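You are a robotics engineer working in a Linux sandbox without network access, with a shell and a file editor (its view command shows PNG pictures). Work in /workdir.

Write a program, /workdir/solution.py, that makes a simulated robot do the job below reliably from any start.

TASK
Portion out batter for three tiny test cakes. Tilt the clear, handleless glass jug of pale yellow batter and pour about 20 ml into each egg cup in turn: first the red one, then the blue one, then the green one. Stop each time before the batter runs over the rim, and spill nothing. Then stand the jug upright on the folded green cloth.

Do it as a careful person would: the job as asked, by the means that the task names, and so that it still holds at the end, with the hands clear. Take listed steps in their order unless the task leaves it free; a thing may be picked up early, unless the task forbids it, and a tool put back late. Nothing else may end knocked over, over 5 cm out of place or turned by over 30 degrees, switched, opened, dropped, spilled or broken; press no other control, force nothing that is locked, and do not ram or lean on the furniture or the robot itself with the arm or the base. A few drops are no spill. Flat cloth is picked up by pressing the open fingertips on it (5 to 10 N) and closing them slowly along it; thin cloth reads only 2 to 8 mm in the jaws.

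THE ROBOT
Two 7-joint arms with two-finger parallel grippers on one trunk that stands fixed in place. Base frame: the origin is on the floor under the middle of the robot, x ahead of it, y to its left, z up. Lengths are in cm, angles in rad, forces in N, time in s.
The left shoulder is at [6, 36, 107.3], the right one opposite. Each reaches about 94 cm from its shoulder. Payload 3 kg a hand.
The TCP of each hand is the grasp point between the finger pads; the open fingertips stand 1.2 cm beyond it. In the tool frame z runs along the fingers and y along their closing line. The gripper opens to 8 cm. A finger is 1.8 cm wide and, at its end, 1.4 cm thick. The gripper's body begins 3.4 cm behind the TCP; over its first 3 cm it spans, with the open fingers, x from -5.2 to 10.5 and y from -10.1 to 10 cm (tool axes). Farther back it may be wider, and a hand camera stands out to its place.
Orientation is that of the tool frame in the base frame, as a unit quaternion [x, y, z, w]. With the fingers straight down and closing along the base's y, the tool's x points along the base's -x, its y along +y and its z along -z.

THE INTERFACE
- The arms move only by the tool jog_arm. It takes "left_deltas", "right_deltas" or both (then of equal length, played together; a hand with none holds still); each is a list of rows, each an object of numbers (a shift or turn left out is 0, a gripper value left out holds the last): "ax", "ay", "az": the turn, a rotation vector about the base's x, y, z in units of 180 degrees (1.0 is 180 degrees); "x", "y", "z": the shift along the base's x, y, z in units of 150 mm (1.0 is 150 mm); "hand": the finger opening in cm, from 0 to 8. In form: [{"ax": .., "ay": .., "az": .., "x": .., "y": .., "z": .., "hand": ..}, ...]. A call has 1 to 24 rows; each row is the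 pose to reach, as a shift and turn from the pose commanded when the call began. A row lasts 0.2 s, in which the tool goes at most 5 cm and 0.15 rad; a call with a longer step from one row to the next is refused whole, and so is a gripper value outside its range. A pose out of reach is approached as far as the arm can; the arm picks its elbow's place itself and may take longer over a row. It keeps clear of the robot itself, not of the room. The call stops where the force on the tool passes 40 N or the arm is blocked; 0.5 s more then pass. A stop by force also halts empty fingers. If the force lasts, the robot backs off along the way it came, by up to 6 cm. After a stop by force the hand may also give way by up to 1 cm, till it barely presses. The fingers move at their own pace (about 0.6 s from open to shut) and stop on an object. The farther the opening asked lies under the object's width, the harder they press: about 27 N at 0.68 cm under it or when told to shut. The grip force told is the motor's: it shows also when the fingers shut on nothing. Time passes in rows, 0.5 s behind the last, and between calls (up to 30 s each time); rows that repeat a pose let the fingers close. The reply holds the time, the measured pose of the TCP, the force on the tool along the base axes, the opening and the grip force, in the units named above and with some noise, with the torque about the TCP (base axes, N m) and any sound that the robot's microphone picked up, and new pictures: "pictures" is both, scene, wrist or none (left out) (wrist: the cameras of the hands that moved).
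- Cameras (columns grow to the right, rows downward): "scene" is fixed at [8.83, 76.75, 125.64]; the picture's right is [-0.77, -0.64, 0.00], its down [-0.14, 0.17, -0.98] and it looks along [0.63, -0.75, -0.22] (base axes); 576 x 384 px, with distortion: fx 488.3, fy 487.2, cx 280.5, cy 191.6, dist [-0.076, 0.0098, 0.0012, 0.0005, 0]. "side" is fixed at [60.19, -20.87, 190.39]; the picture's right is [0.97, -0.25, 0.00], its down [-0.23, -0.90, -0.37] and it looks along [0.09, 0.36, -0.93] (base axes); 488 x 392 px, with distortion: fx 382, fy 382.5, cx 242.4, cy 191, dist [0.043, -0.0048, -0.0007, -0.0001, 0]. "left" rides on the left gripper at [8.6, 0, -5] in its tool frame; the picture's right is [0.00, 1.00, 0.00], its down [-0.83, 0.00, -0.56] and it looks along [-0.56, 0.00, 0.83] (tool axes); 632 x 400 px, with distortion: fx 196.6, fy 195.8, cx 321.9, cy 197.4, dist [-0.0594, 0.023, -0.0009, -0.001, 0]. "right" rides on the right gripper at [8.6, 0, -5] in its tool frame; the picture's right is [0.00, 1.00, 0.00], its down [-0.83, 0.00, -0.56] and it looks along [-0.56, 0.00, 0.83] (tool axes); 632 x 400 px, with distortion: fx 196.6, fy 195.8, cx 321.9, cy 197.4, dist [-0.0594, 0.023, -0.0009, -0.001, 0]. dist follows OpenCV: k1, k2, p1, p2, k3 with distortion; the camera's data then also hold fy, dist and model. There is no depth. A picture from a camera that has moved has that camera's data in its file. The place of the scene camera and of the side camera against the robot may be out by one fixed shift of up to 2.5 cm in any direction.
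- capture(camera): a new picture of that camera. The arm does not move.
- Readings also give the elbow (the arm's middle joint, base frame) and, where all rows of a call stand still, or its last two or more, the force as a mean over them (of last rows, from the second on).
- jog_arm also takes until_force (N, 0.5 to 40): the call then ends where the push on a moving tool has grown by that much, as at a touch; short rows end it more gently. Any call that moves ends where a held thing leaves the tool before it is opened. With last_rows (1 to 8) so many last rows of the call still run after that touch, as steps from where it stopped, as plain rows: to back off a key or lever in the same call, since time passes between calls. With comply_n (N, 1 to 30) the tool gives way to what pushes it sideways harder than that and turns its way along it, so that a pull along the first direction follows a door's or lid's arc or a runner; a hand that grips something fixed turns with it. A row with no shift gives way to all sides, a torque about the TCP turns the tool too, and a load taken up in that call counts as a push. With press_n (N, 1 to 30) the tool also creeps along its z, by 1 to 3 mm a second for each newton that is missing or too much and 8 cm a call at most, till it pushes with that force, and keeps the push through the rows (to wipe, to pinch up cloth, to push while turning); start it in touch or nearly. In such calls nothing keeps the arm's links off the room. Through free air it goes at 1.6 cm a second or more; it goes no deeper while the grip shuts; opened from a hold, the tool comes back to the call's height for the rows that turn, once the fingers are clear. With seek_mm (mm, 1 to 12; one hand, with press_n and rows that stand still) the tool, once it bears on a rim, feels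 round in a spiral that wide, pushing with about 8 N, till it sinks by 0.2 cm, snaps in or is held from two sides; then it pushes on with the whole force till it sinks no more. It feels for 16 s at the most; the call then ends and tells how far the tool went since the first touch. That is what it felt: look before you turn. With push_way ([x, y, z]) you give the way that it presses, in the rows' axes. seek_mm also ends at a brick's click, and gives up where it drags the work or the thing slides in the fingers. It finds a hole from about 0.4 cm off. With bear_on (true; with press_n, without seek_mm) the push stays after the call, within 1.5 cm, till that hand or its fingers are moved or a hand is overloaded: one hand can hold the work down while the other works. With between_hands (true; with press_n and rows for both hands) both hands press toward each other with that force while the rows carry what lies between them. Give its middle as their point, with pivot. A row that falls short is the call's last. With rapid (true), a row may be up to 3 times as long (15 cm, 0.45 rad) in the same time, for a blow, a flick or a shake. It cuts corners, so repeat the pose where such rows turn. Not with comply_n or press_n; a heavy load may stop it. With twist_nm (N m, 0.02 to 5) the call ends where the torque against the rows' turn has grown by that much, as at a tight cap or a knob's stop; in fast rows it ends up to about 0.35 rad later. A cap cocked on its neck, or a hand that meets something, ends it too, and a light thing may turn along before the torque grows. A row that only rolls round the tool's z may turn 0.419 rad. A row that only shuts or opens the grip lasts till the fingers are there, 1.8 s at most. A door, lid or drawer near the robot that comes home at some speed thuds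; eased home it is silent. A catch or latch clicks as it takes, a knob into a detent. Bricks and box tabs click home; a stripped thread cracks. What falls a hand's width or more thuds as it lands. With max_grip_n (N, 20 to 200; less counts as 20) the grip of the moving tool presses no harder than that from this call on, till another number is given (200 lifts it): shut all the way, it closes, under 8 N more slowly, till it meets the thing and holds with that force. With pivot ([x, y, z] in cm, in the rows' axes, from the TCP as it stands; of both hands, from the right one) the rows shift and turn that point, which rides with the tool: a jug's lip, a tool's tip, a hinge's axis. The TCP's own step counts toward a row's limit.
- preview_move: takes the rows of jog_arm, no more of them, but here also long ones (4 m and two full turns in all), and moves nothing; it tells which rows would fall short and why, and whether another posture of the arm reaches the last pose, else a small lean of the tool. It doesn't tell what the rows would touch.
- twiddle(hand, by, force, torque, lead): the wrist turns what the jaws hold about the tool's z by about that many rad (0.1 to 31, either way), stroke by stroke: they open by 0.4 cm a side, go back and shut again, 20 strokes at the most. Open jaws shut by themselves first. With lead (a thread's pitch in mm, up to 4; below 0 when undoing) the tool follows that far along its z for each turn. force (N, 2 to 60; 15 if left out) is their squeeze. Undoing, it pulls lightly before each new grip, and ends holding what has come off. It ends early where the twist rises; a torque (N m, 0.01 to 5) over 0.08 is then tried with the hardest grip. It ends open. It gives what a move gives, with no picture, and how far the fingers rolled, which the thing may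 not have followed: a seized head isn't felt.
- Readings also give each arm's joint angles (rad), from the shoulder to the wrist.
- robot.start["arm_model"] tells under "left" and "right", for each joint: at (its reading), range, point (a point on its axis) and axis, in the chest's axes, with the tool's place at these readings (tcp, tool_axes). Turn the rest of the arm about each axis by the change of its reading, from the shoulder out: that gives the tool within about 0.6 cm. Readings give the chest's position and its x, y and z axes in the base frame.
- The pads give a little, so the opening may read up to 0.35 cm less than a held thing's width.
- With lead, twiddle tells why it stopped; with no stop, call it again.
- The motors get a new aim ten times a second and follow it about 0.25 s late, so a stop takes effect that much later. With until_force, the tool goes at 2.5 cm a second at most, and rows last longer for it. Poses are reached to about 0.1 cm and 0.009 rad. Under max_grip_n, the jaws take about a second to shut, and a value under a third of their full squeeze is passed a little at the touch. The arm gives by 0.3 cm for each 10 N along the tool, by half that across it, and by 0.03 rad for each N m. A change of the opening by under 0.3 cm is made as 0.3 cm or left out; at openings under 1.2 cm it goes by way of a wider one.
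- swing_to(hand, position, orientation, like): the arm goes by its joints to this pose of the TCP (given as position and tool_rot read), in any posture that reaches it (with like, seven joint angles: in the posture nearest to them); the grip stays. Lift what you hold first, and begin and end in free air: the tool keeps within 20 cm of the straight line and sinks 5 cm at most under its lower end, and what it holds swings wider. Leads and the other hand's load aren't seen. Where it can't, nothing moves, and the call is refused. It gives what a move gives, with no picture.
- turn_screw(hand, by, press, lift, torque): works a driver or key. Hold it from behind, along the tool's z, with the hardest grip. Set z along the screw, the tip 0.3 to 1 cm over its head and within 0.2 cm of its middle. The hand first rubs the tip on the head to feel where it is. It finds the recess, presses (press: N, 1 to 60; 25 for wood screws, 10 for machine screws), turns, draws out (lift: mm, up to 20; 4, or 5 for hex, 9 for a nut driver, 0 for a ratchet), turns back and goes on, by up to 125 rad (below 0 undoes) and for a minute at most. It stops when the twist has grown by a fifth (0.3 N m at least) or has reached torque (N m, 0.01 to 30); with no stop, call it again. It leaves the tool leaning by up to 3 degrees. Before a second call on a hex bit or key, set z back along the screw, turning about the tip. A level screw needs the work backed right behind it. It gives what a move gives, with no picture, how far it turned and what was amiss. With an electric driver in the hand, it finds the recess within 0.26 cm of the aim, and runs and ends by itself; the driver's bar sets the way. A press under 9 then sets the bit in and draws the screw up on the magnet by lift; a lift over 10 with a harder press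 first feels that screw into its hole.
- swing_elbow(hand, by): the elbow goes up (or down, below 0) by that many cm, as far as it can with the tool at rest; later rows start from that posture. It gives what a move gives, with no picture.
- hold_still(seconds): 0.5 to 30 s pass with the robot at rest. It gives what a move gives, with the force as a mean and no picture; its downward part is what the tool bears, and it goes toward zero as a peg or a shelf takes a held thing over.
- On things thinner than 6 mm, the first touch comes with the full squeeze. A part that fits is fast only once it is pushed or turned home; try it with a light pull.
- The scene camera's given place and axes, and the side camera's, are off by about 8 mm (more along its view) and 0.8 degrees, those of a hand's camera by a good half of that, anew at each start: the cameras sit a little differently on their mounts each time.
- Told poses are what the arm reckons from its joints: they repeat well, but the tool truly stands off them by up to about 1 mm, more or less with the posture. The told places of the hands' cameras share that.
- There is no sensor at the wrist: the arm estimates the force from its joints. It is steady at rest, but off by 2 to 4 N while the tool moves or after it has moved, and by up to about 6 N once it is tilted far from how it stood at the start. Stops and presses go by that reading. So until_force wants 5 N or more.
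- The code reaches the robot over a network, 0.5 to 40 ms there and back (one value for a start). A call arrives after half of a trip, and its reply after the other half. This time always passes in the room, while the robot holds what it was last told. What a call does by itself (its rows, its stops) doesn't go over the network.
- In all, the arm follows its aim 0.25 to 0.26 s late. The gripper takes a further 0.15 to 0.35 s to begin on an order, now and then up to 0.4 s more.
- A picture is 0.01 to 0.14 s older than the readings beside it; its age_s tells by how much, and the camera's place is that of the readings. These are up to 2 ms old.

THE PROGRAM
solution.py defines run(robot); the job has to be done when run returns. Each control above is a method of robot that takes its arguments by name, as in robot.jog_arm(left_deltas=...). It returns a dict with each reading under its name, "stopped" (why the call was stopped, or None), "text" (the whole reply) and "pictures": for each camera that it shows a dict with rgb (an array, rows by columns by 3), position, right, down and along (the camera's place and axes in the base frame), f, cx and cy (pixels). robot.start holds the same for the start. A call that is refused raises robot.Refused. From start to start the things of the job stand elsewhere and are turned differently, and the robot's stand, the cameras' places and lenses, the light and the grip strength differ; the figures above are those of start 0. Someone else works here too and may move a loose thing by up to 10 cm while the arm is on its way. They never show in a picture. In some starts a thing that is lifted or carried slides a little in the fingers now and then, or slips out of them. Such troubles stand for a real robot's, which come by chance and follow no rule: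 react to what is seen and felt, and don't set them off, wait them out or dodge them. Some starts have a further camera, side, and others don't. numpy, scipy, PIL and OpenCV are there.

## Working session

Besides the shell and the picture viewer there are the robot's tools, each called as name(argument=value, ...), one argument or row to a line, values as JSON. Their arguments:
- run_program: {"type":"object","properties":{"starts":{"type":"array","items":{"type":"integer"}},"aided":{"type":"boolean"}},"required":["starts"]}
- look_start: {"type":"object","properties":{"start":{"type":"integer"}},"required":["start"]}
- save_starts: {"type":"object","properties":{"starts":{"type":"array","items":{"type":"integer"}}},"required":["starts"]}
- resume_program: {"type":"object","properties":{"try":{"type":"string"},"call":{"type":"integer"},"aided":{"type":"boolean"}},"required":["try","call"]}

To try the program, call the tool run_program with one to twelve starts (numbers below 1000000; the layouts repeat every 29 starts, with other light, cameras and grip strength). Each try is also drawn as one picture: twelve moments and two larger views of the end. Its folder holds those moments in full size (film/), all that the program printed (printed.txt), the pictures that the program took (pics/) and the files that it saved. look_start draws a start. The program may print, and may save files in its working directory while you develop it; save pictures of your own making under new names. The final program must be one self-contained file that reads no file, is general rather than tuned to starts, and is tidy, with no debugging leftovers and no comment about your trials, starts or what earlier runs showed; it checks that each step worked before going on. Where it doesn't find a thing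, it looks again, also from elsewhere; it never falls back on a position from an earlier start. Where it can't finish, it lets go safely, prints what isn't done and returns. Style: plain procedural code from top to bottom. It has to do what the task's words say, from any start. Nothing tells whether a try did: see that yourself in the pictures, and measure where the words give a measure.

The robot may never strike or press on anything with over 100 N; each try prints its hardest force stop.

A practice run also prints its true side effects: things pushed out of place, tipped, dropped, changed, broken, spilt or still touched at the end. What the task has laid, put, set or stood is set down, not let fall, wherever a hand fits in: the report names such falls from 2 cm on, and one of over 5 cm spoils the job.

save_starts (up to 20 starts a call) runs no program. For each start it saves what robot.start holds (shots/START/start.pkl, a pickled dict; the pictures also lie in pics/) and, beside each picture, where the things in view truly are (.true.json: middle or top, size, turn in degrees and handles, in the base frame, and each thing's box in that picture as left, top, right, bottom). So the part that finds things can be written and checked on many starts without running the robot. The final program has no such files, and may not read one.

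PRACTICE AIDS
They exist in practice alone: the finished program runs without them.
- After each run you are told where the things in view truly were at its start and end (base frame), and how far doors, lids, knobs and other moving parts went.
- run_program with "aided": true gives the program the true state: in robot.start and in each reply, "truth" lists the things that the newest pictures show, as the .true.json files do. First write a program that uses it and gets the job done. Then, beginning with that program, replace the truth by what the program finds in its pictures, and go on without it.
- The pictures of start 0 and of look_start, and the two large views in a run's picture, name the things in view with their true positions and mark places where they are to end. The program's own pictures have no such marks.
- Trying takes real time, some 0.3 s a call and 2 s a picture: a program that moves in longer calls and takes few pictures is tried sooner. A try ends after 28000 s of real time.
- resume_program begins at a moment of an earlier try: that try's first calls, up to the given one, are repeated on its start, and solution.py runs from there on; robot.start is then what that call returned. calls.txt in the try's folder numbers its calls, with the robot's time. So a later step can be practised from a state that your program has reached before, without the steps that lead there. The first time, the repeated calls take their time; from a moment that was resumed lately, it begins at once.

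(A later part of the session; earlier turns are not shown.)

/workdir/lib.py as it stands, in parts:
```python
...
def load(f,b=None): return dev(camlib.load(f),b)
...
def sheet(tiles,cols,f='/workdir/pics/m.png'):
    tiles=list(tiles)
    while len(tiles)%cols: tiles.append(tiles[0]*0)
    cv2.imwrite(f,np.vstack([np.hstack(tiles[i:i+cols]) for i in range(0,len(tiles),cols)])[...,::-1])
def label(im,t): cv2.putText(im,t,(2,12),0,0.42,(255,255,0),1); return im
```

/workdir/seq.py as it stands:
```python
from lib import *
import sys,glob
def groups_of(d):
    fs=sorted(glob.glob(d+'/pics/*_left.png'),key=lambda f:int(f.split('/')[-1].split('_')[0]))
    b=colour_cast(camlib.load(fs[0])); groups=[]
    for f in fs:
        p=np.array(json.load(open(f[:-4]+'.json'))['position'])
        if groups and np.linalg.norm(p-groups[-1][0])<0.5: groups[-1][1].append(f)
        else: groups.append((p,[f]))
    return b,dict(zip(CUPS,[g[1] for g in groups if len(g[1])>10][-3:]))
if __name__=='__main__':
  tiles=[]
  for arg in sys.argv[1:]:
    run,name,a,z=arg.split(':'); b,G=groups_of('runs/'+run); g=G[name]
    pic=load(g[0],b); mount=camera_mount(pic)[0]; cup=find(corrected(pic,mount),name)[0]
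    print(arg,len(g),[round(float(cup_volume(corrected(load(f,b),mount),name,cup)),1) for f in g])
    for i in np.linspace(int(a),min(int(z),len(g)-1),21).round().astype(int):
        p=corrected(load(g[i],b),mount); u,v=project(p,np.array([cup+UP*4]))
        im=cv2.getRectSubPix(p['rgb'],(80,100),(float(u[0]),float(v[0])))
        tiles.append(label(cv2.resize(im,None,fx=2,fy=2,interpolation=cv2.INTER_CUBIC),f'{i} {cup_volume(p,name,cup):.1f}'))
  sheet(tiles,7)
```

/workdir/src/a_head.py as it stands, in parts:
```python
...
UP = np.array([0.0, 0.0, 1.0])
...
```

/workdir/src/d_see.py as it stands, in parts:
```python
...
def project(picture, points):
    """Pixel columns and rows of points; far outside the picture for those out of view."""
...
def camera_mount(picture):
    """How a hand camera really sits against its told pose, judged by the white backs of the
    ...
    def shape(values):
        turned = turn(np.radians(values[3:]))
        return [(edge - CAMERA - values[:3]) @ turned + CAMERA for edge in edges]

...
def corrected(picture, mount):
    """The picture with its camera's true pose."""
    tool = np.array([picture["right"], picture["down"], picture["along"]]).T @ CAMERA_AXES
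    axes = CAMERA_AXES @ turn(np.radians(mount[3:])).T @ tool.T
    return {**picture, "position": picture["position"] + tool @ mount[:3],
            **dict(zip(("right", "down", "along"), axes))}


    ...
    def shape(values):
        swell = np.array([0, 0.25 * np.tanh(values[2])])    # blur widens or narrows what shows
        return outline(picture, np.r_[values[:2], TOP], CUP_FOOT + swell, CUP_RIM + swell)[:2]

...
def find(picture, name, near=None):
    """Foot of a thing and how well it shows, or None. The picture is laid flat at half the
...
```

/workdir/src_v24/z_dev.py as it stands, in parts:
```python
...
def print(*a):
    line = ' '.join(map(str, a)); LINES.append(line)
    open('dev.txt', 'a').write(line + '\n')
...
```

View /workdir/pics/m.png

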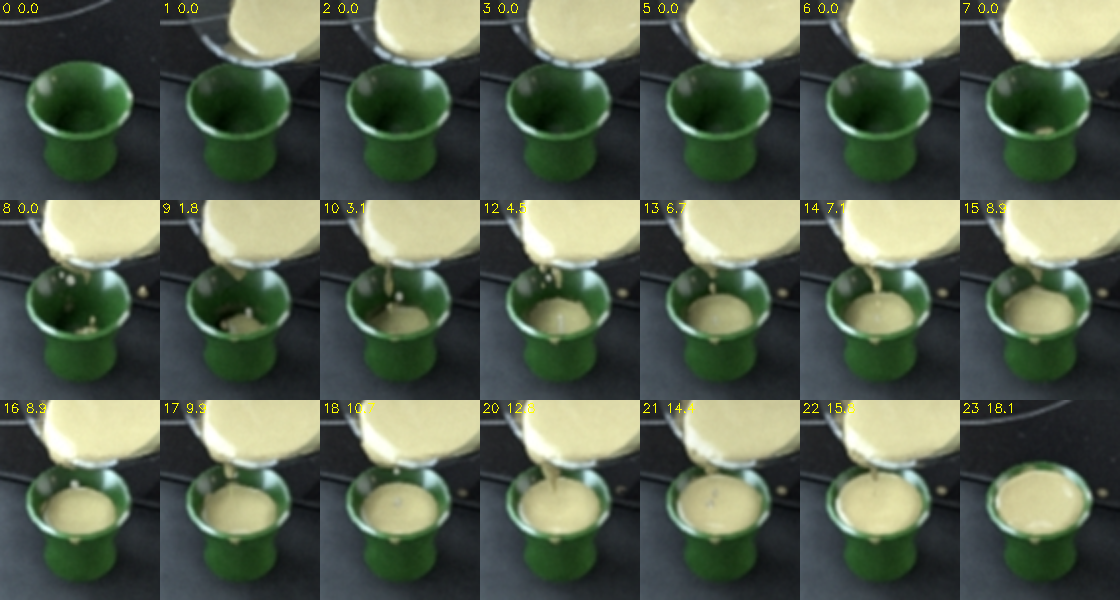

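```bash
cd /workdir && sed -n 330,700p solution.py
```

```text
        if best[0] > 2.2:
            break
    return best[1]


# ---------------------------------------------------------------- seeing

def project(picture, points):
    """Pixel columns and rows of points; far outside the picture for those out of view."""
    offset = points - picture["position"]
    depth = np.maximum(offset @ picture["along"], 0.01)
    x, y = offset @ picture["right"] / depth, offset @ picture["down"] / depth
    k1, k2, p1, p2, k3 = picture["dist"]
    r2 = np.minimum(x * x + y * y, 5.0)
    scale = 1 + r2 * (k1 + r2 * (k2 + r2 * k3))
    column = picture["cx"] + picture["f"] * (x * scale + 2 * p1 * x * y + p2 * (r2 + 2 * x * x))
    row = picture["cy"] + picture["fy"] * (y * scale + 2 * p2 * x * y + p1 * (r2 + 2 * y * y))
    return column.astype(np.float32), row.astype(np.float32)


def colours(picture, points):
    """Red, green and blue at a table of points; NaN outside the picture."""
    found = cv2.remap(picture["smooth"], *project(picture, points), cv2.INTER_LINEAR,
                      borderMode=cv2.BORDER_CONSTANT, borderValue=(np.nan,) * 3)
    return np.moveaxis(found, -1, 0)


def table_of(xs, ys, height):
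    return np.dstack([*np.meshgrid(xs, ys), np.full((len(ys), len(xs)), height)])


def developed(picture, balance):
    smooth = cv2.GaussianBlur(np.float32(picture["rgb"] / balance), (0, 0), 0.6)
    return {**picture, "smooth": smooth}


def colour_cast(picture):
    """The balance under which the worktop is grey."""
    grid = table_of(np.arange(62, 92), np.arange(-38, 46), TOP)
    worktop = colours(developed(picture, 1.0), grid) + 3
    return np.nanmedian(worktop / worktop.mean(axis=0), axis=(1, 2))


def tint(picture, name, points):
    """How much the picture has a thing's colour at points: 1 on it, 0 on the worktop."""
    red, green, blue = colours(picture, points)
    light = red + green + blue + 40
    if name == "finger":
        return light / 400
    if name == "surface":
        return (red + green - 1.4 * blue) / 200
    if name.startswith("batter"):
        return ((green if name == "batter in red" else red) - 0.9 * blue) / 90
    if name == "red":
        excess = (red - green - 1.3 * abs(green - blue)) / 0.18
    elif name == "blue":
        excess = (blue - np.maximum(red, 0.8 * green)) / 0.16
    elif name == "jug":
        excess = (np.minimum(red, green) - blue - 0.4 * abs(red - green)) / 0.085
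        light = np.minimum(light, 420)      # glare pales the batter
    else:
        excess = (green - np.maximum(red, blue)) / 0.13
    return np.clip(excess / light, -0.4 if name == "jug" else 0, 1)


def fit_curve(picture, name, shape, values, reaches, pull=0.0):
    """Adjusts values until the curves shape(values) lie where the thing's colour ends.
    Returns them, and the share of the curves that lies on a clear edge."""
    values = np.array(values, float)
    for reach in reaches:
        curves = shape(values)
        points = np.vstack(curves)
        along = np.vstack([np.gradient(curve, axis=0) for curve in curves])
        out = np.cross(along, picture["position"] - points)
        out /= np.linalg.norm(out, axis=1, keepdims=True)
        pixel = np.linalg.norm(points - picture["position"], axis=1) / picture["f"]
        offsets = np.linspace(-1, 1, 41) * np.maximum(reach, 2 * pixel)[:, None]
        probes = points[:, None] + offsets[..., None] * out[:, None]
        gap = (1.5 * pixel[:, None] * out)[:, None]
        drops = np.nan_to_num(tint(picture, name, probes - gap) - tint(picture, name, probes + gap))
        peaks = np.maximum(drops - 0.75 * drops.max(axis=1, keepdims=True), 0) + 1e-9
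        peaks *= abs(np.arange(41) - drops.argmax(axis=1)[:, None]) <= 4 * pixel[:, None] / (
            offsets[:, 1:2] - offsets[:, :1])
        edges = points + out * (np.sum(peaks * offsets, axis=1) / peaks.sum(axis=1))[:, None]
        weights = np.clip(drops.max(axis=1) / 0.3, 0, 1)
        before = values

        def misses(trial):
            away = np.sum((np.vstack(shape(trial)) - edges) * out, axis=1) / pixel
            return np.r_[away * weights, 0.3 * (trial - before), pull * trial]

        values = least_squares(misses, values, loss="cauchy", max_nfev=15,
                               f_scale=max(0.6, reach / 4 / pixel.mean())).x
    clear = (abs(misses(values)[:len(points)]) < 1.5 * weights) & (weights > 0.5)
    return values, clear.mean()


def best_shift(picture, name, points, out, shifts):
    """The shift that best lays points where the thing's colour ends in the directions out."""
    moved = points + shifts[:, None]
    drops = tint(picture, name, moved - out) - tint(picture, name, moved + out)
    return shifts[np.nansum(np.clip(drops, -0.4, 0.4), axis=1).argmax()]


def camera_mount(picture):
    """How a hand camera really sits against its told pose, judged by the white backs of the
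    open fingers: a shift and a turn (degrees) in the tool frame, and how well they show."""
    view = {**picture, "position": CAMERA, **dict(zip(("right", "down", "along"), CAMERA_AXES))}
    edges = [np.linspace([0.9, *start], [0.9, *end], 12)[2:-2] for start, end in FINGER_EDGES]
    edges += [edge[::-1] * [1, -1, 1] for edge in edges]
    points = np.vstack(edges)
    out = np.vstack([np.cross(np.gradient(edge, axis=0), [1, 0, 0]) for edge in edges])
    out *= 0.17 / np.linalg.norm(out, axis=1, keepdims=True)
    shifts = np.mgrid[-1.6:1.7:0.2, -1:1.1:0.2, -1.6:1.7:0.2].reshape(3, -1).T
    guess = -best_shift(view, "finger", points, out, shifts)

    def shape(values):
        turned = turn(np.radians(values[3:]))
        return [(edge - CAMERA - values[:3]) @ turned + CAMERA for edge in edges]

    return fit_curve(view, "finger", shape, [*guess, 0, 0, 0], (0.25, 0.15, 0.1, 0.1, 0.1),
                     pull=[0, 0, 0, 0.6, 0.6, 0.6])


def corrected(picture, mount):
    """The picture with its camera's true pose."""
    tool = np.array([picture["right"], picture["down"], picture["along"]]).T @ CAMERA_AXES
    axes = CAMERA_AXES @ turn(np.radians(mount[3:])).T @ tool.T
    return {**picture, "position": picture["position"] + tool @ mount[:3],
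            **dict(zip(("right", "down", "along"), axes))}


def ring(foot, angles, height, radius):
    """Points round an upright axis."""
    x, y = radius * np.cos(np.radians(angles)), radius * np.sin(np.radians(angles))
    return foot + np.stack(np.broadcast_arrays(x, y, height), axis=-1)


def outline(picture, foot, low, high):
    """Silhouette of an upright cone between two (height, radius) rings: its far top edge,
    near bottom edge and two sides."""
    eye = picture["position"] - foot
    radius = low[1] + (high[1] - low[1]) * (eye[2] - low[0]) / (high[0] - low[0])
    side = np.degrees(np.arccos(np.clip(radius / np.hypot(*eye[:2]), 0, 0.98)))
    near, slope = bearing(eye), np.linspace(low, high, 8)
    return [ring(foot, near + np.linspace(side, 360 - side, 32), *high),
            ring(foot, near + np.linspace(-side, side, 16), *low),
            ring(foot, near + side, *slope.T), ring(foot, near - side, *slope[::-1].T)]


def fit_cup(picture, name, guess, reaches=(1.2, 0.6, 0.3, 0.2)):
    """Foot of a cup near guess, and how well its outline shows."""
    def shape(values):
        swell = np.array([0, 0.25 * np.tanh(values[2])])    # blur widens or narrows what shows
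        return outline(picture, np.r_[values[:2], TOP], CUP_FOOT + swell, CUP_RIM + swell)[:2]

    values, share = fit_curve(picture, name, shape, [*guess[:2], 0], reaches, pull=[0, 0, 1.5])
    return np.r_[values[:2], TOP], share


def fit_jug(picture, guess):
    """Foot of the jug near guess, the batter's level in it, and how well its outline shows."""
    def shape(values):
        heights = np.array([0.25, np.clip(values[2], 2, 10)])
        radii = JUG_INSIDE + JUG_TAPER * heights + 0.15 * (1 + np.tanh(values[3]))
        return outline(picture, np.r_[values[:2], guess[2]], *np.c_[heights, radii])

    values, share = fit_curve(picture, "jug", shape, [*guess[:2], 6.5, 0], (2, 1.2, 0.6, 0.3, 0.2),
                              pull=[0, 0, 0, 1.5])
    return np.r_[values[:2], guess[2]], values[2], share


def fit_surface(picture, pose, level):
    """Where the batter's surface crosses the axis of the held jug, from the TCP in the jug's
    axes (up, right, ahead), and how well the surface's edge shows."""
    axes, angles = jug_axes(*pose[3:]), np.radians(np.arange(0, 360, 6))
    spokes = np.c_[-np.sin(angles), np.cos(angles)]
    spokes = np.c_[-spokes @ axes[2, 1:] / axes[2, 0], spokes]
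    radii = JUG_INSIDE + JUG_TAPER * (level + JUG_INSIDE * spokes[:, :1])
    edge = pose[:3] + (radii * spokes) @ axes.T
    shifts = np.mgrid[-7.7:1.5:0.2, -0.2:0.3:0.2, -0.6:2:0.15].reshape(3, -1).T
    shifts += [level - GRIP_HEIGHT, 0, GRIP_DEPTH]
    guess = best_shift(picture, "surface", edge, 0.13 * spokes @ axes.T, shifts @ axes.T) @ axes
    return fit_curve(picture, "surface", lambda centre: [edge + axes @ centre], guess,
                     (0.25, 0.15, 0.1))


def fit_cloth(green, guess):
    """Middle of the square round the green points near guess, and how well its size agrees."""
    place, sides = guess[:2], (0, 0)
    for reach in (14, 11, 10):
        points = np.float32(green[np.linalg.norm(green - place, axis=1) < reach])
        if len(points) > 100:
            place, sides, _ = cv2.minAreaRect(points)
    return np.r_[place, TOP], 1 - abs(np.array(sides) - CLOTH_SIDE).max() / 8


def find(picture, name, near=None):
    """Foot of a thing and how well it shows, or None. The picture is laid flat at half the
    thing's height; blobs of its colour and size are then tested against its shape."""
    base = TOP if near is None else near[2]
    height, size = {"jug": (5.0, 3.5), "cloth": (0.9, 5.5)}.get(name, (2.5, 2.0))
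    grid = table_of(np.arange(45, 105, 0.5), np.arange(-55, 65, 0.5), base + height)
    mask = np.float32(tint(picture, name, grid) > 0.45)
    if name in CUPS:                        # batter hides much of a full cup
        batter = tint(picture, "jug", grid) > 0.45
        mask = np.maximum(mask, cv2.dilate(mask, np.ones((13, 13))) * batter)
    blobs = cv2.GaussianBlur(mask, (0, 0), 1.4 * size) - cv2.GaussianBlur(mask, (0, 0), 4 * size)
    if near is not None:
        blobs[np.linalg.norm(grid[..., :2] - near[:2], axis=2) > 14] = 0
    if name in CUPS or name == "jug" and near is None:     # what is out of reach is clutter
        blobs[np.linalg.norm(grid[..., :2] - RIGHT_SHOULDER, axis=2) > 99] = 0
    guesses = [] if near is None else [near]
    while blobs.max() > 0.2 and len(guesses) < 3:
        guesses.append(np.r_[grid.reshape(-1, 3)[blobs.argmax(), :2], base])
        blobs[np.linalg.norm(grid[..., :2] - guesses[-1][:2], axis=2) < 2.5 * size] = 0
    best = None
    for guess in guesses:
        if name == "cloth":
            solid = cv2.morphologyEx(mask, cv2.MORPH_OPEN, np.ones((3, 3))) > 0
            place, share = fit_cloth(grid[solid][:, :2], guess)
        elif name == "jug":
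            place, level, share = fit_jug(picture, guess)
            share *= 2.2 < level < 10
        else:
            place, share = fit_cup(picture, name, guess)
        away = np.linalg.norm(grid[..., :2] - place[:2], axis=2)
        share *= 1 - mask[abs(away - 2.6 * size) < 0.4 * size].mean()
        if share > 0.52 and (best is None or share > best[1]):
            best = place, share
    return best


def rough_level(picture, name, cup):
    """Height to which the batter stands on a cup's far inner wall; 0 while none shows.
    A low percentile round the wall leaves out the stream, splashes and highlights."""
    eye, heights = picture["position"], np.arange(0.6, CUP_HEIGHT, 0.03)
    wall = ring(cup, bearing(cup - eye) + np.linspace(-55, 55, 23)[:, None], heights,
                np.interp(heights, CUP_LEVELS, CUP_INSIDE))
    at_rim = eye + (wall - eye) * (TOP + CUP_HEIGHT - eye[2]) / (wall[..., 2:] - eye[2])
    at_rim = at_rim[..., :2] - cup[:2]
    hidden = (np.linalg.norm(at_rim, axis=2) > 1.75) & (at_rim @ (eye - cup)[:2] > 0)
    red, green, blue = colours(picture, wall)
    pale, own, least = {"red": (green, red, 0.52), "blue": (red, blue, 0.9),
                        "green": (red, green, 0.8)}[name]
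    shown = (~hidden).sum(axis=0) >= 9
    ratio = np.nanpercentile(np.where(hidden, np.nan, pale / (own + 10))[:, shown], 35, axis=0)
    blurred = np.arange(len(ratio)) < 20    # next to the near rim its colour bleeds in
    votes = np.cumsum(np.select([ratio > least, blurred], [1, 0], -1))
    return heights[shown][votes.argmax()] if votes.max() >= 4 else 0.0


def cup_volume(picture, name, cup):
    """How much batter a cup holds. High up, the level follows from how far the batter
    reaches from the near rim, which does not depend on knowing the cup's place exactly."""
    near = bearing(picture["position"] - cup)

    def shape(values):
        foot, level = np.r_[values[:2], TOP], values[2]
        return [ring(foot, near + np.linspace(115, 245, 30), level,
                     np.interp(level, CUP_LEVELS, CUP_INSIDE)),
                ring(foot, near + np.linspace(-45, 45, 24), CUP_HEIGHT, CUP_INSIDE[-1] - 0.02)]

    level = rough_level(picture, name, cup)
    if level > 2.9:
        values, share = fit_curve(picture, "batter in " + name, shape,
                                  [*cup[:2], min(level, 4.0)], (0.5, 0.25, 0.15, 0.1))
        level = values[2] if share > 0.6 else level
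    return np.interp(level, CUP_LEVELS, CUP_HOLDS)
# ---------------------------------------------------------------- moving and looking
# rig holds the robot and all that is known: the last reading, the commanded poses, where
# the things are, which hand holds the jug and how far the jug has slid in it.

def measured_pose(reading, hand):
    axes = Rotation.from_quat(reading[hand + "_tool_rot"]).as_matrix()
    axes = axes @ turn([0, np.radians(GRIP_PITCH), 0])
    lean = np.cross(UP, axes[:, 0]) / np.sinc(np.arccos(min(axes[2, 0], 1)) / np.pi)
    heading = bearing(turn(-lean) @ axes[:, 2])
    return np.r_[reading[hand + "_position"], heading,
                 np.degrees([lean @ way(heading + 90), -lean @ way(heading)])]


def holds(rig, hand):
    return rig["hold"] is not None and rig["hold"][0] == hand


def other_hand(hand):
    return HANDS[1 - HANDS.index(hand)]


def move(rig, hand, poses, stride=3.5, sweep=7.0, **options):
    """Takes a hand through poses in rows of at most stride cm and sweep degrees.
    Returns whether it got there; if not, it stays where it was stopped."""
    steps, last = [], rig["pose"][hand]
    for pose in poses:
        length = max(np.linalg.norm((pose - last)[:3]) / stride,
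                     np.linalg.norm((pose - last)[3:]) / sweep)
        steps += list(np.linspace(last, pose, int(np.ceil(length)) + 1)[1:])
        last = pose
    for first in range(0, len(steps), 24):
        origin = rig["pose"][hand]
        rows = [dict(zip(("x", "y", "z", "ax", "ay", "az"), np.r_[
            (step - origin)[:3] / 15,
            turn_between(tool_axes(*origin[3:]), tool_axes(*step[3:])) / np.pi].tolist()))
            for step in steps[first:first + 24]]
        reading = rig["reading"] = rig["robot"].jog_arm(**{hand + "_deltas": rows}, **options)
        reached = measured_pose(reading, hand)
        cut_short = reading["stopped"] or "out of reach" in reading["text"]
        rig["pose"][hand] = reached if cut_short else steps[first + len(rows) - 1]
        if holds(rig, hand) and reading[hand + "_width"] < EMPTY:
            rig["hold"] = None
            raise Setback("the jug slipped out of the fingers")
        if cut_short or np.any(abs(reached - rig["pose"][hand]) > OFF_COURSE):
            return False
    return True


def go(rig, hand, poses, **options):
    if not move(rig, hand, poses, **options):
        raise Setback(f"the {hand} arm did not get to its pose")


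def travel(rig, hand, pose):
    """Up, across over whatever stands on the worktop, and gently down."""
    carrying = holds(rig, hand)
    lift = OVER_CUPS - rig["slide"][0] if carrying else OVER_JUG
    ends = np.array([rig["pose"][hand], pose])
    ends[:, 2] = np.maximum(ends[:, 2], TOP + GRIP_HEIGHT + lift)
    go(rig, hand, ends, **({"stride": 2.2, "sweep": 4.0} if carrying else {}))
    go(rig, hand, [pose], stride=1.0, until_force=15)


def swing(rig, hand, bend):
    """Swings an empty hand into the posture of a bend, at the first perch that allows it."""
    arm = rig["arms"][hand]
    for aside, rise in ((40, 0), (32, 0), (40, 8), (24, 8), (48, 4)):
        pose = perch(arm, bend, aside) + rise * LIFT
        try:
            rig["reading"] = rig["robot"].swing_to(
                hand=hand, position=pose[:3].tolist(), like=posture(arm, pose, bend).tolist(),
                orientation=Rotation.from_matrix(tool_axes(*pose[3:])).as_quat().tolist())
        except rig["robot"].Refused:
            continue
        rig["pose"][hand] = measured_pose(rig["reading"], hand)
        if (np.all(abs(rig["pose"][hand] - pose) < OFF_COURSE)
                and rig["reading"][hand + "_joint angles"][4] * bend > 0):
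            rig["pose"][hand], rig["bend"][hand] = pose, bend
            return
    raise GiveUp(f"the {hand} arm did not swing round")


def park(rig, hand, bend=None):
    """Takes a hand out of the way. There an empty one takes up the posture of that bend."""
    arm, old = rig["arms"][hand], rig["bend"].get(hand)
    if old:
        travel(rig, hand, perch(arm, old))
    bend = bend or old or 1
    joints = posture(arm, perch(arm, bend), bend)
    if not holds(rig, hand) and abs(joints - rig["reading"][hand + "_joint angles"]).max() > 0.5:
        swing(rig, hand, bend)
        travel(rig, hand, perch(arm, bend))


def set_jaws(rig, hand, opening):
    rig["reading"] = rig["robot"].jog_arm(**{hand + "_deltas": [{"hand": opening}] * 5})
    return rig["reading"][hand + "_width"]


def snap(rig, hand, calibrate=False):
    """A picture from a hand's camera. Until the open fingers have shown clearly in one,
    it may also serve to find how the camera sits."""
```

```bash
cd /workdir && sed -n 700,1060p solution.py
```

```text
    it may also serve to find how the camera sits."""
    picture, camera = rig["robot"].capture(camera=hand)["pictures"][hand], rig["camera"][hand]
    picture = developed(picture, camera["balance"])
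    if calibrate and camera["share"] < 0.9 and hand in rig["bend"] and not holds(rig, hand):
        mount, share = camera_mount(picture)
        if share > camera["share"]:
            camera.update(mount=mount, share=share)
    return corrected(picture, camera["mount"])


def look(rig, hand, name=None):
    """Looks for each thing near its last place, and notes the one asked for and those that
    have been moved or show better than before. Returns the picture, or None if the thing
    asked for is not in it."""
    picture, things, seen = snap(rig, hand, calibrate=True), rig["things"], name is None
    for other, last in things.items():
        found = not (other == "jug" and rig["hold"]) and find(picture, other, last)
        if found:
            distance = np.linalg.norm(found[0] - picture["position"])
            moved = apart(found[0], last) > 1 + distance / 30
            if other == name or found[1] > 0.8 and (moved or distance < rig["seen from"][other]):
                things[other], rig["seen from"][other] = found[0], distance
                seen |= other == name
    return picture if seen else None


def unmoved(things, before, slack=1.5):
    return all(apart(things[name], before[name]) < slack for name in things)


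def search(rig, names):
    """Finds things anywhere on the worktop: from where the empty hands stand and, failing
    that, from other viewpoints with the arms out of the way."""
    best = {}
    for aside in (None, 40, 22, 4):
        for hand in HANDS if aside == 40 else ():
            park(rig, hand, None if holds(rig, hand) else 1)
        for hand in [hand for hand in HANDS if not holds(rig, hand)]:
            if aside:
                travel(rig, hand, perch(rig["arms"][hand], 1, aside))
            picture = snap(rig, hand, calibrate=True)
            for name in names:
                found = find(picture, name)
                if found:
                    merit = found[1] - np.linalg.norm(found[0] - picture["position"]) / 150
                    if name not in best or merit > best[name][0]:
                        best[name] = merit, found[0]
            if aside:
                park(rig, hand)
        if len(best) == len(names):
            for name in names:
                rig["things"][name], rig["seen from"][name] = best[name][1], 60.0
            return
    raise GiveUp("these cannot be found: " + ", ".join(set(names) - set(best)))


# ---------------------------------------------------------------- taking and leaving the jug

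def take_jug(rig, hand, bend):
    """One attempt to pick the jug up. It ends early if the jug turns out to stand elsewhere."""
    things = rig["things"]
    park(rig, other_hand(hand))
    if rig["bend"].get(hand) != bend:
        park(rig, hand, bend)
    for _ in range(4):
        plan = plan_grip(rig["arms"][hand], bend, things["jug"], things)
        if plan is None:
            return
        heading, before = plan[1], dict(things)
        for back, rise in ((STAND_OFF + 4, OVER_JUG), (STAND_OFF, 0.0)):
            travel(rig, hand, grip_pose(things["jug"], heading, back, rise))
            picture = look(rig, hand, "jug")
            if picture is None:
                park(rig, hand)
                return search(rig, ["jug"])
            if not unmoved(things, before):
                break
        else:
            rig["level"] = fit_jug(picture, things["jug"])[1]
            return close_in(rig, hand, bend, heading)


def close_in(rig, hand, bend, heading):
    """Slides the jaws round the jug until the palm nudges it, grips it and lifts it.
    If it slides in the fingers on the way up, it is put back."""
    foot = rig["things"]["jug"]
    home = grip_pose(foot, heading, GRIP_DEPTH - NUDGE)
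    away = grip_pose(foot, heading, STAND_OFF)
    go(rig, hand, [away], stride=1.0)
    if (move(rig, hand, [grip_pose(foot, heading, GRIP_DEPTH + 0.8)], stride=0.8)
            and move(rig, hand, [home], stride=0.25) and EMPTY < set_jaws(rig, hand, 0) < WEDGED):
        centre, share = fit_surface(snap(rig, hand), home, rig["level"])
        if share > 0.4 and centre[2] < GRIP_DEPTH + 0.5:
            rig.update({"hold": (hand, bend), "level": centre[0] + GRIP_HEIGHT, "firm": True,
                        "slide": np.array([0, 0, centre[2] - GRIP_DEPTH]), "next tilt": None})
            for rise in np.linspace(0, OVER_CUPS, 4)[1:]:
                go(rig, hand, [home + rise * LIFT], stride=0.8)
                check_hold(rig)
                if not rig["firm"]:
                    return leave_jug(rig, foot, heading)
            return
    set_jaws(rig, hand, 8)
    go(rig, hand, [away], stride=1.0)


def seated(rig, pose):
    """The pose that puts the jug, as it now sits in the fingers, where pose means it to be."""
    return pose - np.r_[jug_axes(*pose[3:]) @ rig["slide"], 0, 0, 0]


def check_hold(rig):
    """Notes how far the jug has slid in the fingers, and whether it is still fit to pour."""
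    hand = rig["hold"][0]
    centre, share = fit_surface(snap(rig, hand), rig["pose"][hand], rig["level"])
    slide = centre - [rig["level"] - GRIP_HEIGHT, 0, GRIP_DEPTH]
    slide = np.array([min(slide[0], 0), 0, max(slide[2], 0)])   # only down, and off the palm
    if np.linalg.norm(slide - rig["slide"]) > 0.35:
        rig["slide"], rig["next tilt"] = slide, None
    rig["firm"] = (share > 0.4 and rig["slide"][0] > -1.5 and rig["slide"][2] < 0.7
                   and rig["reading"][hand + "_width"] < WEDGED)


def leave_jug(rig, foot, heading):
    """Lowers the jug until it rests at foot and lets go. If it meets something early or
    nothing at all, or if something has been moved meanwhile, it is lifted again."""
    hand, before = rig["hold"][0], dict(rig["things"])
    rest, low = seated(rig, grip_pose(foot, heading)), foot[2] + GRIP_HEIGHT
    highest = (rest[2] if rig["firm"] else foot[2] + JUG_HEIGHT + 1) + 0.9
    touch = np.inf
    for stride in (0.5, 0.2, 0.2, 0.2, 0.2):    # a true touch comes twice at the same height
        if move(rig, hand, [np.r_[rest[:2], low - 0.9, rest[3:]]], stride=stride, until_force=7):
            break
        touch, earlier = rig["pose"][hand][2], touch
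        if abs(touch - earlier) < 0.25:
            look(rig, other_hand(hand))
            if touch > highest or not unmoved(rig["things"], before, 2.5):
                break
            return let_go(rig, foot)
    go(rig, hand, [rest + OVER_CUPS * LIFT], stride=1.5)


def let_go(rig, foot):
    """Opens the jaws and backs them off from low down, where the jug is narrow enough."""
    hand = rig["hold"][0]
    set_jaws(rig, hand, 8)
    rig["hold"], rig["things"]["jug"], rig["seen from"]["jug"] = None, foot, 60.0
    pose = rig["pose"][hand].copy()
    pose[2] = min(pose[2], foot[2] + GRIP_HEIGHT)
    go(rig, hand, [pose], stride=0.5)
    go(rig, hand, [pose - np.r_[way(pose[3]) * STAND_OFF, 0, 0, 0]], stride=0.8)


def hover(rig, foot, heading, name=None):
    """Carries the jug over foot; then the free hand looks at what lies under it.
    Returns whether the thing asked for was seen."""
    hand = rig["hold"][0]
    other = other_hand(hand)
    park(rig, other, 1)
    check_hold(rig)
    travel(rig, hand, seated(rig, grip_pose(foot, heading, rise=OVER_CUPS)))
    arm = rig["arms"][other]
    travel(rig, other, perch(arm, 1, min(45 - arm["side"] * foot[1], 40)))
    check_hold(rig)
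    return look(rig, other, name) is not None


def pass_jug(rig, takers):
    """One step toward having the jug freshly held by one of takers, which are (hand, bend)."""
    arms, things = rig["arms"], rig["things"]
    if rig["hold"] is None:
        for choices in (takers, [(hand, bend) for hand in HANDS for bend in (-1, 1)]):
            plans = {hold: plan_grip(arms[hold[0]], hold[1], things["jug"], things)
                     for hold in choices}
            if any(plans.values()):
                return take_jug(rig, *max(filter(plans.get, plans), key=plans.get))
        raise GiveUp("neither hand can get at the jug")
    hand, bend = rig["hold"]
    spot = plan_spot(arms, rig["hold"], takers, things)
    if spot is None:
        raise GiveUp("there is no free place to set the jug down")
    heading, before = plan_grip(arms[hand], bend, spot, things)[1], dict(things)
    hover(rig, spot, heading)
    if unmoved(things, before):
        leave_jug(rig, spot, heading)


# ---------------------------------------------------------------- pouring

def pour(rig, name, style):
    """Tips the jug a little further whenever the batter comes too slowly, and tips it back
    just before the cup has its portion, or at once if the cup or the jug shifts."""
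    robot, cup, width = rig["robot"], rig["things"][name], rig["reading"]["right_width"]

    def at(tilt):
        return seated(rig, pour_pose(cup, style, tilt))

    def slid():
        return rig["reading"]["right_width"] > width + 0.06     # the jug widens upward

    first, limit = rig["next tilt"] or onset(rig["level"]) - 4.5, onset(rig["level"]) + 10
    tilt, tipped, times, volumes = first - 5, 0.0, [], []
    go(rig, "right", [at(angle) for angle in np.linspace(CARRY_TILT, tilt, 9)],
       stride=1.5, sweep=2.5)
    while tilt < limit and not slid():
        picture, now = snap(rig, "left"), rig["reading"]["clock"]
        place, share = fit_cup(picture, name, cup, (0.3, 0.2))
        volume = cup_volume(picture, name, cup)
        times.append(now)
        volumes.append(volume)
        rate = max(volume - np.interp(now - 1.5, times, volumes), 0) / 1.5
        if share < 0.3 or apart(place, cup) > 0.6 or volume + AFTER_FLOW + rate > PORTION:
            break
        slow, patience, step = (0.9, 1.8, 0.3) if volume < PORTION - 6 else (0.4, 2.4, 0.2)
        if volume == 0 or rate < slow and now - tipped > patience:
            tilt, tipped = max(tilt + step, first), now
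            go(rig, "right", [at(tilt)], sweep=0.7)
        else:
            rig["reading"] = robot.hold_still(seconds=0.5)
    go(rig, "right", [at(tilt - 7)], sweep=3.5)
    rig["next tilt"] = tilt - 1.2 if volumes and volumes[-1] > 0 and not slid() else None
    rig["reading"] = robot.hold_still(seconds=1.5)
    go(rig, "right", [at(angle) for angle in np.linspace(tilt - 10, CARRY_TILT, 8)],
       stride=1.5, sweep=3.0)
    if tilt >= limit:
        raise Setback(f"no more batter arrives in the {name} cup")


def fill_cup(rig, name):
    """One step toward the cup's portion. Returns whether the cup has it."""
    things = rig["things"]
    if rig["hold"] != POURER or not rig["firm"]:
        return pass_jug(rig, [POURER])
    tilt = max(onset(rig["level"]), rig["next tilt"] or 0)
    plan, before = plan_pour(rig["arms"], name, things, tilt), dict(things)
    if plan is None:
        raise GiveUp(f"the {name} cup is out of reach")
    style, watch = plan
    park(rig, "left", 1)
    check_hold(rig)
    if not rig["firm"]:
        return False
    travel(rig, "right", seated(rig, pour_pose(things[name], style, CARRY_TILT)))
    travel(rig, "left", watch)
    for _ in range(5):
        picture = look(rig, "left", name)
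        if picture is None:
            park(rig, "left")
            return search(rig, [name])
        volume = cup_volume(picture, name, things[name])
        gained, rig["poured"][name] = volume - rig["poured"][name], volume
        rig["level"] -= gained / (np.pi * (JUG_INSIDE + JUG_TAPER * rig["level"]) ** 2)
        if volume > SHORT:
            print(f"The {name} cup holds about {volume:.0f} ml.")
            return True
        check_hold(rig)
        if not rig["firm"] or not unmoved(things, before):
            return False
        pour(rig, name, style)
    raise GiveUp(f"the {name} cup does not fill")


# ---------------------------------------------------------------- the job

def stand_on_cloth(rig):
    """One step toward the jug's place on the cloth. Returns whether it stands there."""
    arms, things = rig["arms"], rig["things"]
    foot = things["cloth"] + UP * CLOTH_HEIGHT
    if rig["hold"] is None and apart(things["jug"], foot) < 2.5:
        return True
    plans = {(hand, bend): plan_grip(arms[hand], bend, foot, things)
             for hand in HANDS for bend in (-1, 1)}
    takers = [hold for hold in plans if plans[hold]]
    if not takers:
        raise GiveUp("the cloth is out of reach")
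    if rig["hold"] not in takers:
        return pass_jug(rig, takers)
    hand, heading = rig["hold"][0], plans[rig["hold"]][1]
    if not hover(rig, foot, heading, "cloth"):
        return search(rig, ["cloth"])
    if apart(things["cloth"], foot) < 3:
        foot = things["cloth"] + UP * CLOTH_HEIGHT
        leave_jug(rig, foot, heading)
    if rig["hold"] is None:
        travel(rig, hand, grip_pose(foot, heading, STAND_OFF + 4, OVER_JUG))
        if look(rig, hand, "jug") is None:
            search(rig, ["jug"])
    return False


def recover(rig):
    """After a setback: the jug is tipped back, the hands go up and away, and what is still
    needed is looked for afresh."""
    if rig["hold"]:
        pose, rig["firm"] = rig["pose"][rig["hold"][0]], False
        lean = pose[4:] * CARRY_TILT / max(np.hypot(*pose[4:]), CARRY_TILT)
        go(rig, rig["hold"][0], [np.r_[pose[:4], lean] + 3 * LIFT], stride=1.5, sweep=3.0)
    for hand in HANDS:
        if hand in rig["bend"] and not holds(rig, hand):
            set_jaws(rig, hand, 8)
            pose = rig["pose"][hand]
            move(rig, hand, [pose + np.r_[UP - 4 * way(pose[3]), 0, 0, 0]], stride=1.0)
        park(rig, hand)
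    unfilled = [name for name in CUPS if rig["poured"][name] <= SHORT]
    search(rig, [*unfilled, "cloth"] if rig["hold"] else [*unfilled, "cloth", "jug"])


def persist(rig, step, *details):
    """Repeats a step until it reports its goal reached."""
    setbacks = 0
    for _ in range(25):
        try:
            if step(rig, *details):
                return
        except Setback as setback:
            setbacks += 1
            if setbacks > 3:
                raise
            print(f"Trying again, because {setback}.")
            recover(rig)
    raise GiveUp("repeated attempts came to nothing")


def clear_away(rig):
    """Stands a jug that is still held back on the worktop and takes the hands away."""
    for _ in range(3):
        if rig["hold"]:
            pass_jug(rig, [rig["hold"]])
    for hand in HANDS:
        park(rig, hand)


def run(robot):
    rig = {"robot": robot, "reading": robot.start, "pose": {}, "bend": {},
           "arms": {hand: arm_model(robot.start, hand) for hand in HANDS},
           "camera": {hand: {"balance": colour_cast(robot.start["pictures"][hand]),
                             "mount": np.zeros(6), "share": 0.6} for hand in HANDS},
           "things": {}, "seen from": {}, "poured": dict.fromkeys(CUPS, 0.0),
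           "hold": None, "slide": None, "firm": False, "level": None, "next tilt": None}
    left_to_do = [f"filling the {name} cup" for name in CUPS] + ["standing the jug on the cloth"]
    try:
        search(rig, [*CUPS, "jug", "cloth"])
        for name in CUPS:
            persist(rig, fill_cup, name)
            left_to_do.pop(0)
        persist(rig, stand_on_cloth)
        print("The jug stands on the cloth.")
    except (GiveUp, robot.Refused) as trouble:
        print(f"Stopped, because {trouble}. Not done: {', '.join(left_to_do)}.")
    try:
        clear_away(rig)
    except (GiveUp, robot.Refused) as trouble:
        print(f"The hands could not be cleared, because {trouble}.")
```

```bash
cd /workdir && cat > t41.py <<'EOF'
from seq import *
b,G=groups_of('runs/033_start1019'); g=G['green']
pic=load(g[0],b); mount=camera_mount(pic)[0]; cup=find(corrected(pic,mount),'green')[0]
tiles=[]
for i in (0,6,7,8,9,10,12,14,17,20,22,23):
    p=corrected(load(g[i],b),mount); u,v=project(p,np.array([cup+UP*3]))
    im=cv2.getRectSubPix(p['rgb'],(170,130),(float(u[0])+35,float(v[0])-15))
    tiles.append(label(cv2.resize(im,None,fx=2,fy=2,interpolation=cv2.INTER_CUBIC),f'{i}'))
sheet(tiles,4)
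im=cv2.imread('runs/033_start1019/film/11_278s.png'); print(im.shape)
h,w=im.shape[:2]
cv2.imwrite('pics/m2.png',cv2.resize(im[int(h*.7):,int(w*.42):int(w*.72)],None,fx=5,fy=5,interpolation=cv2.INTER_CUBIC))
EOF
python3 t41.py
```

```text
(400, 640, 3)
```

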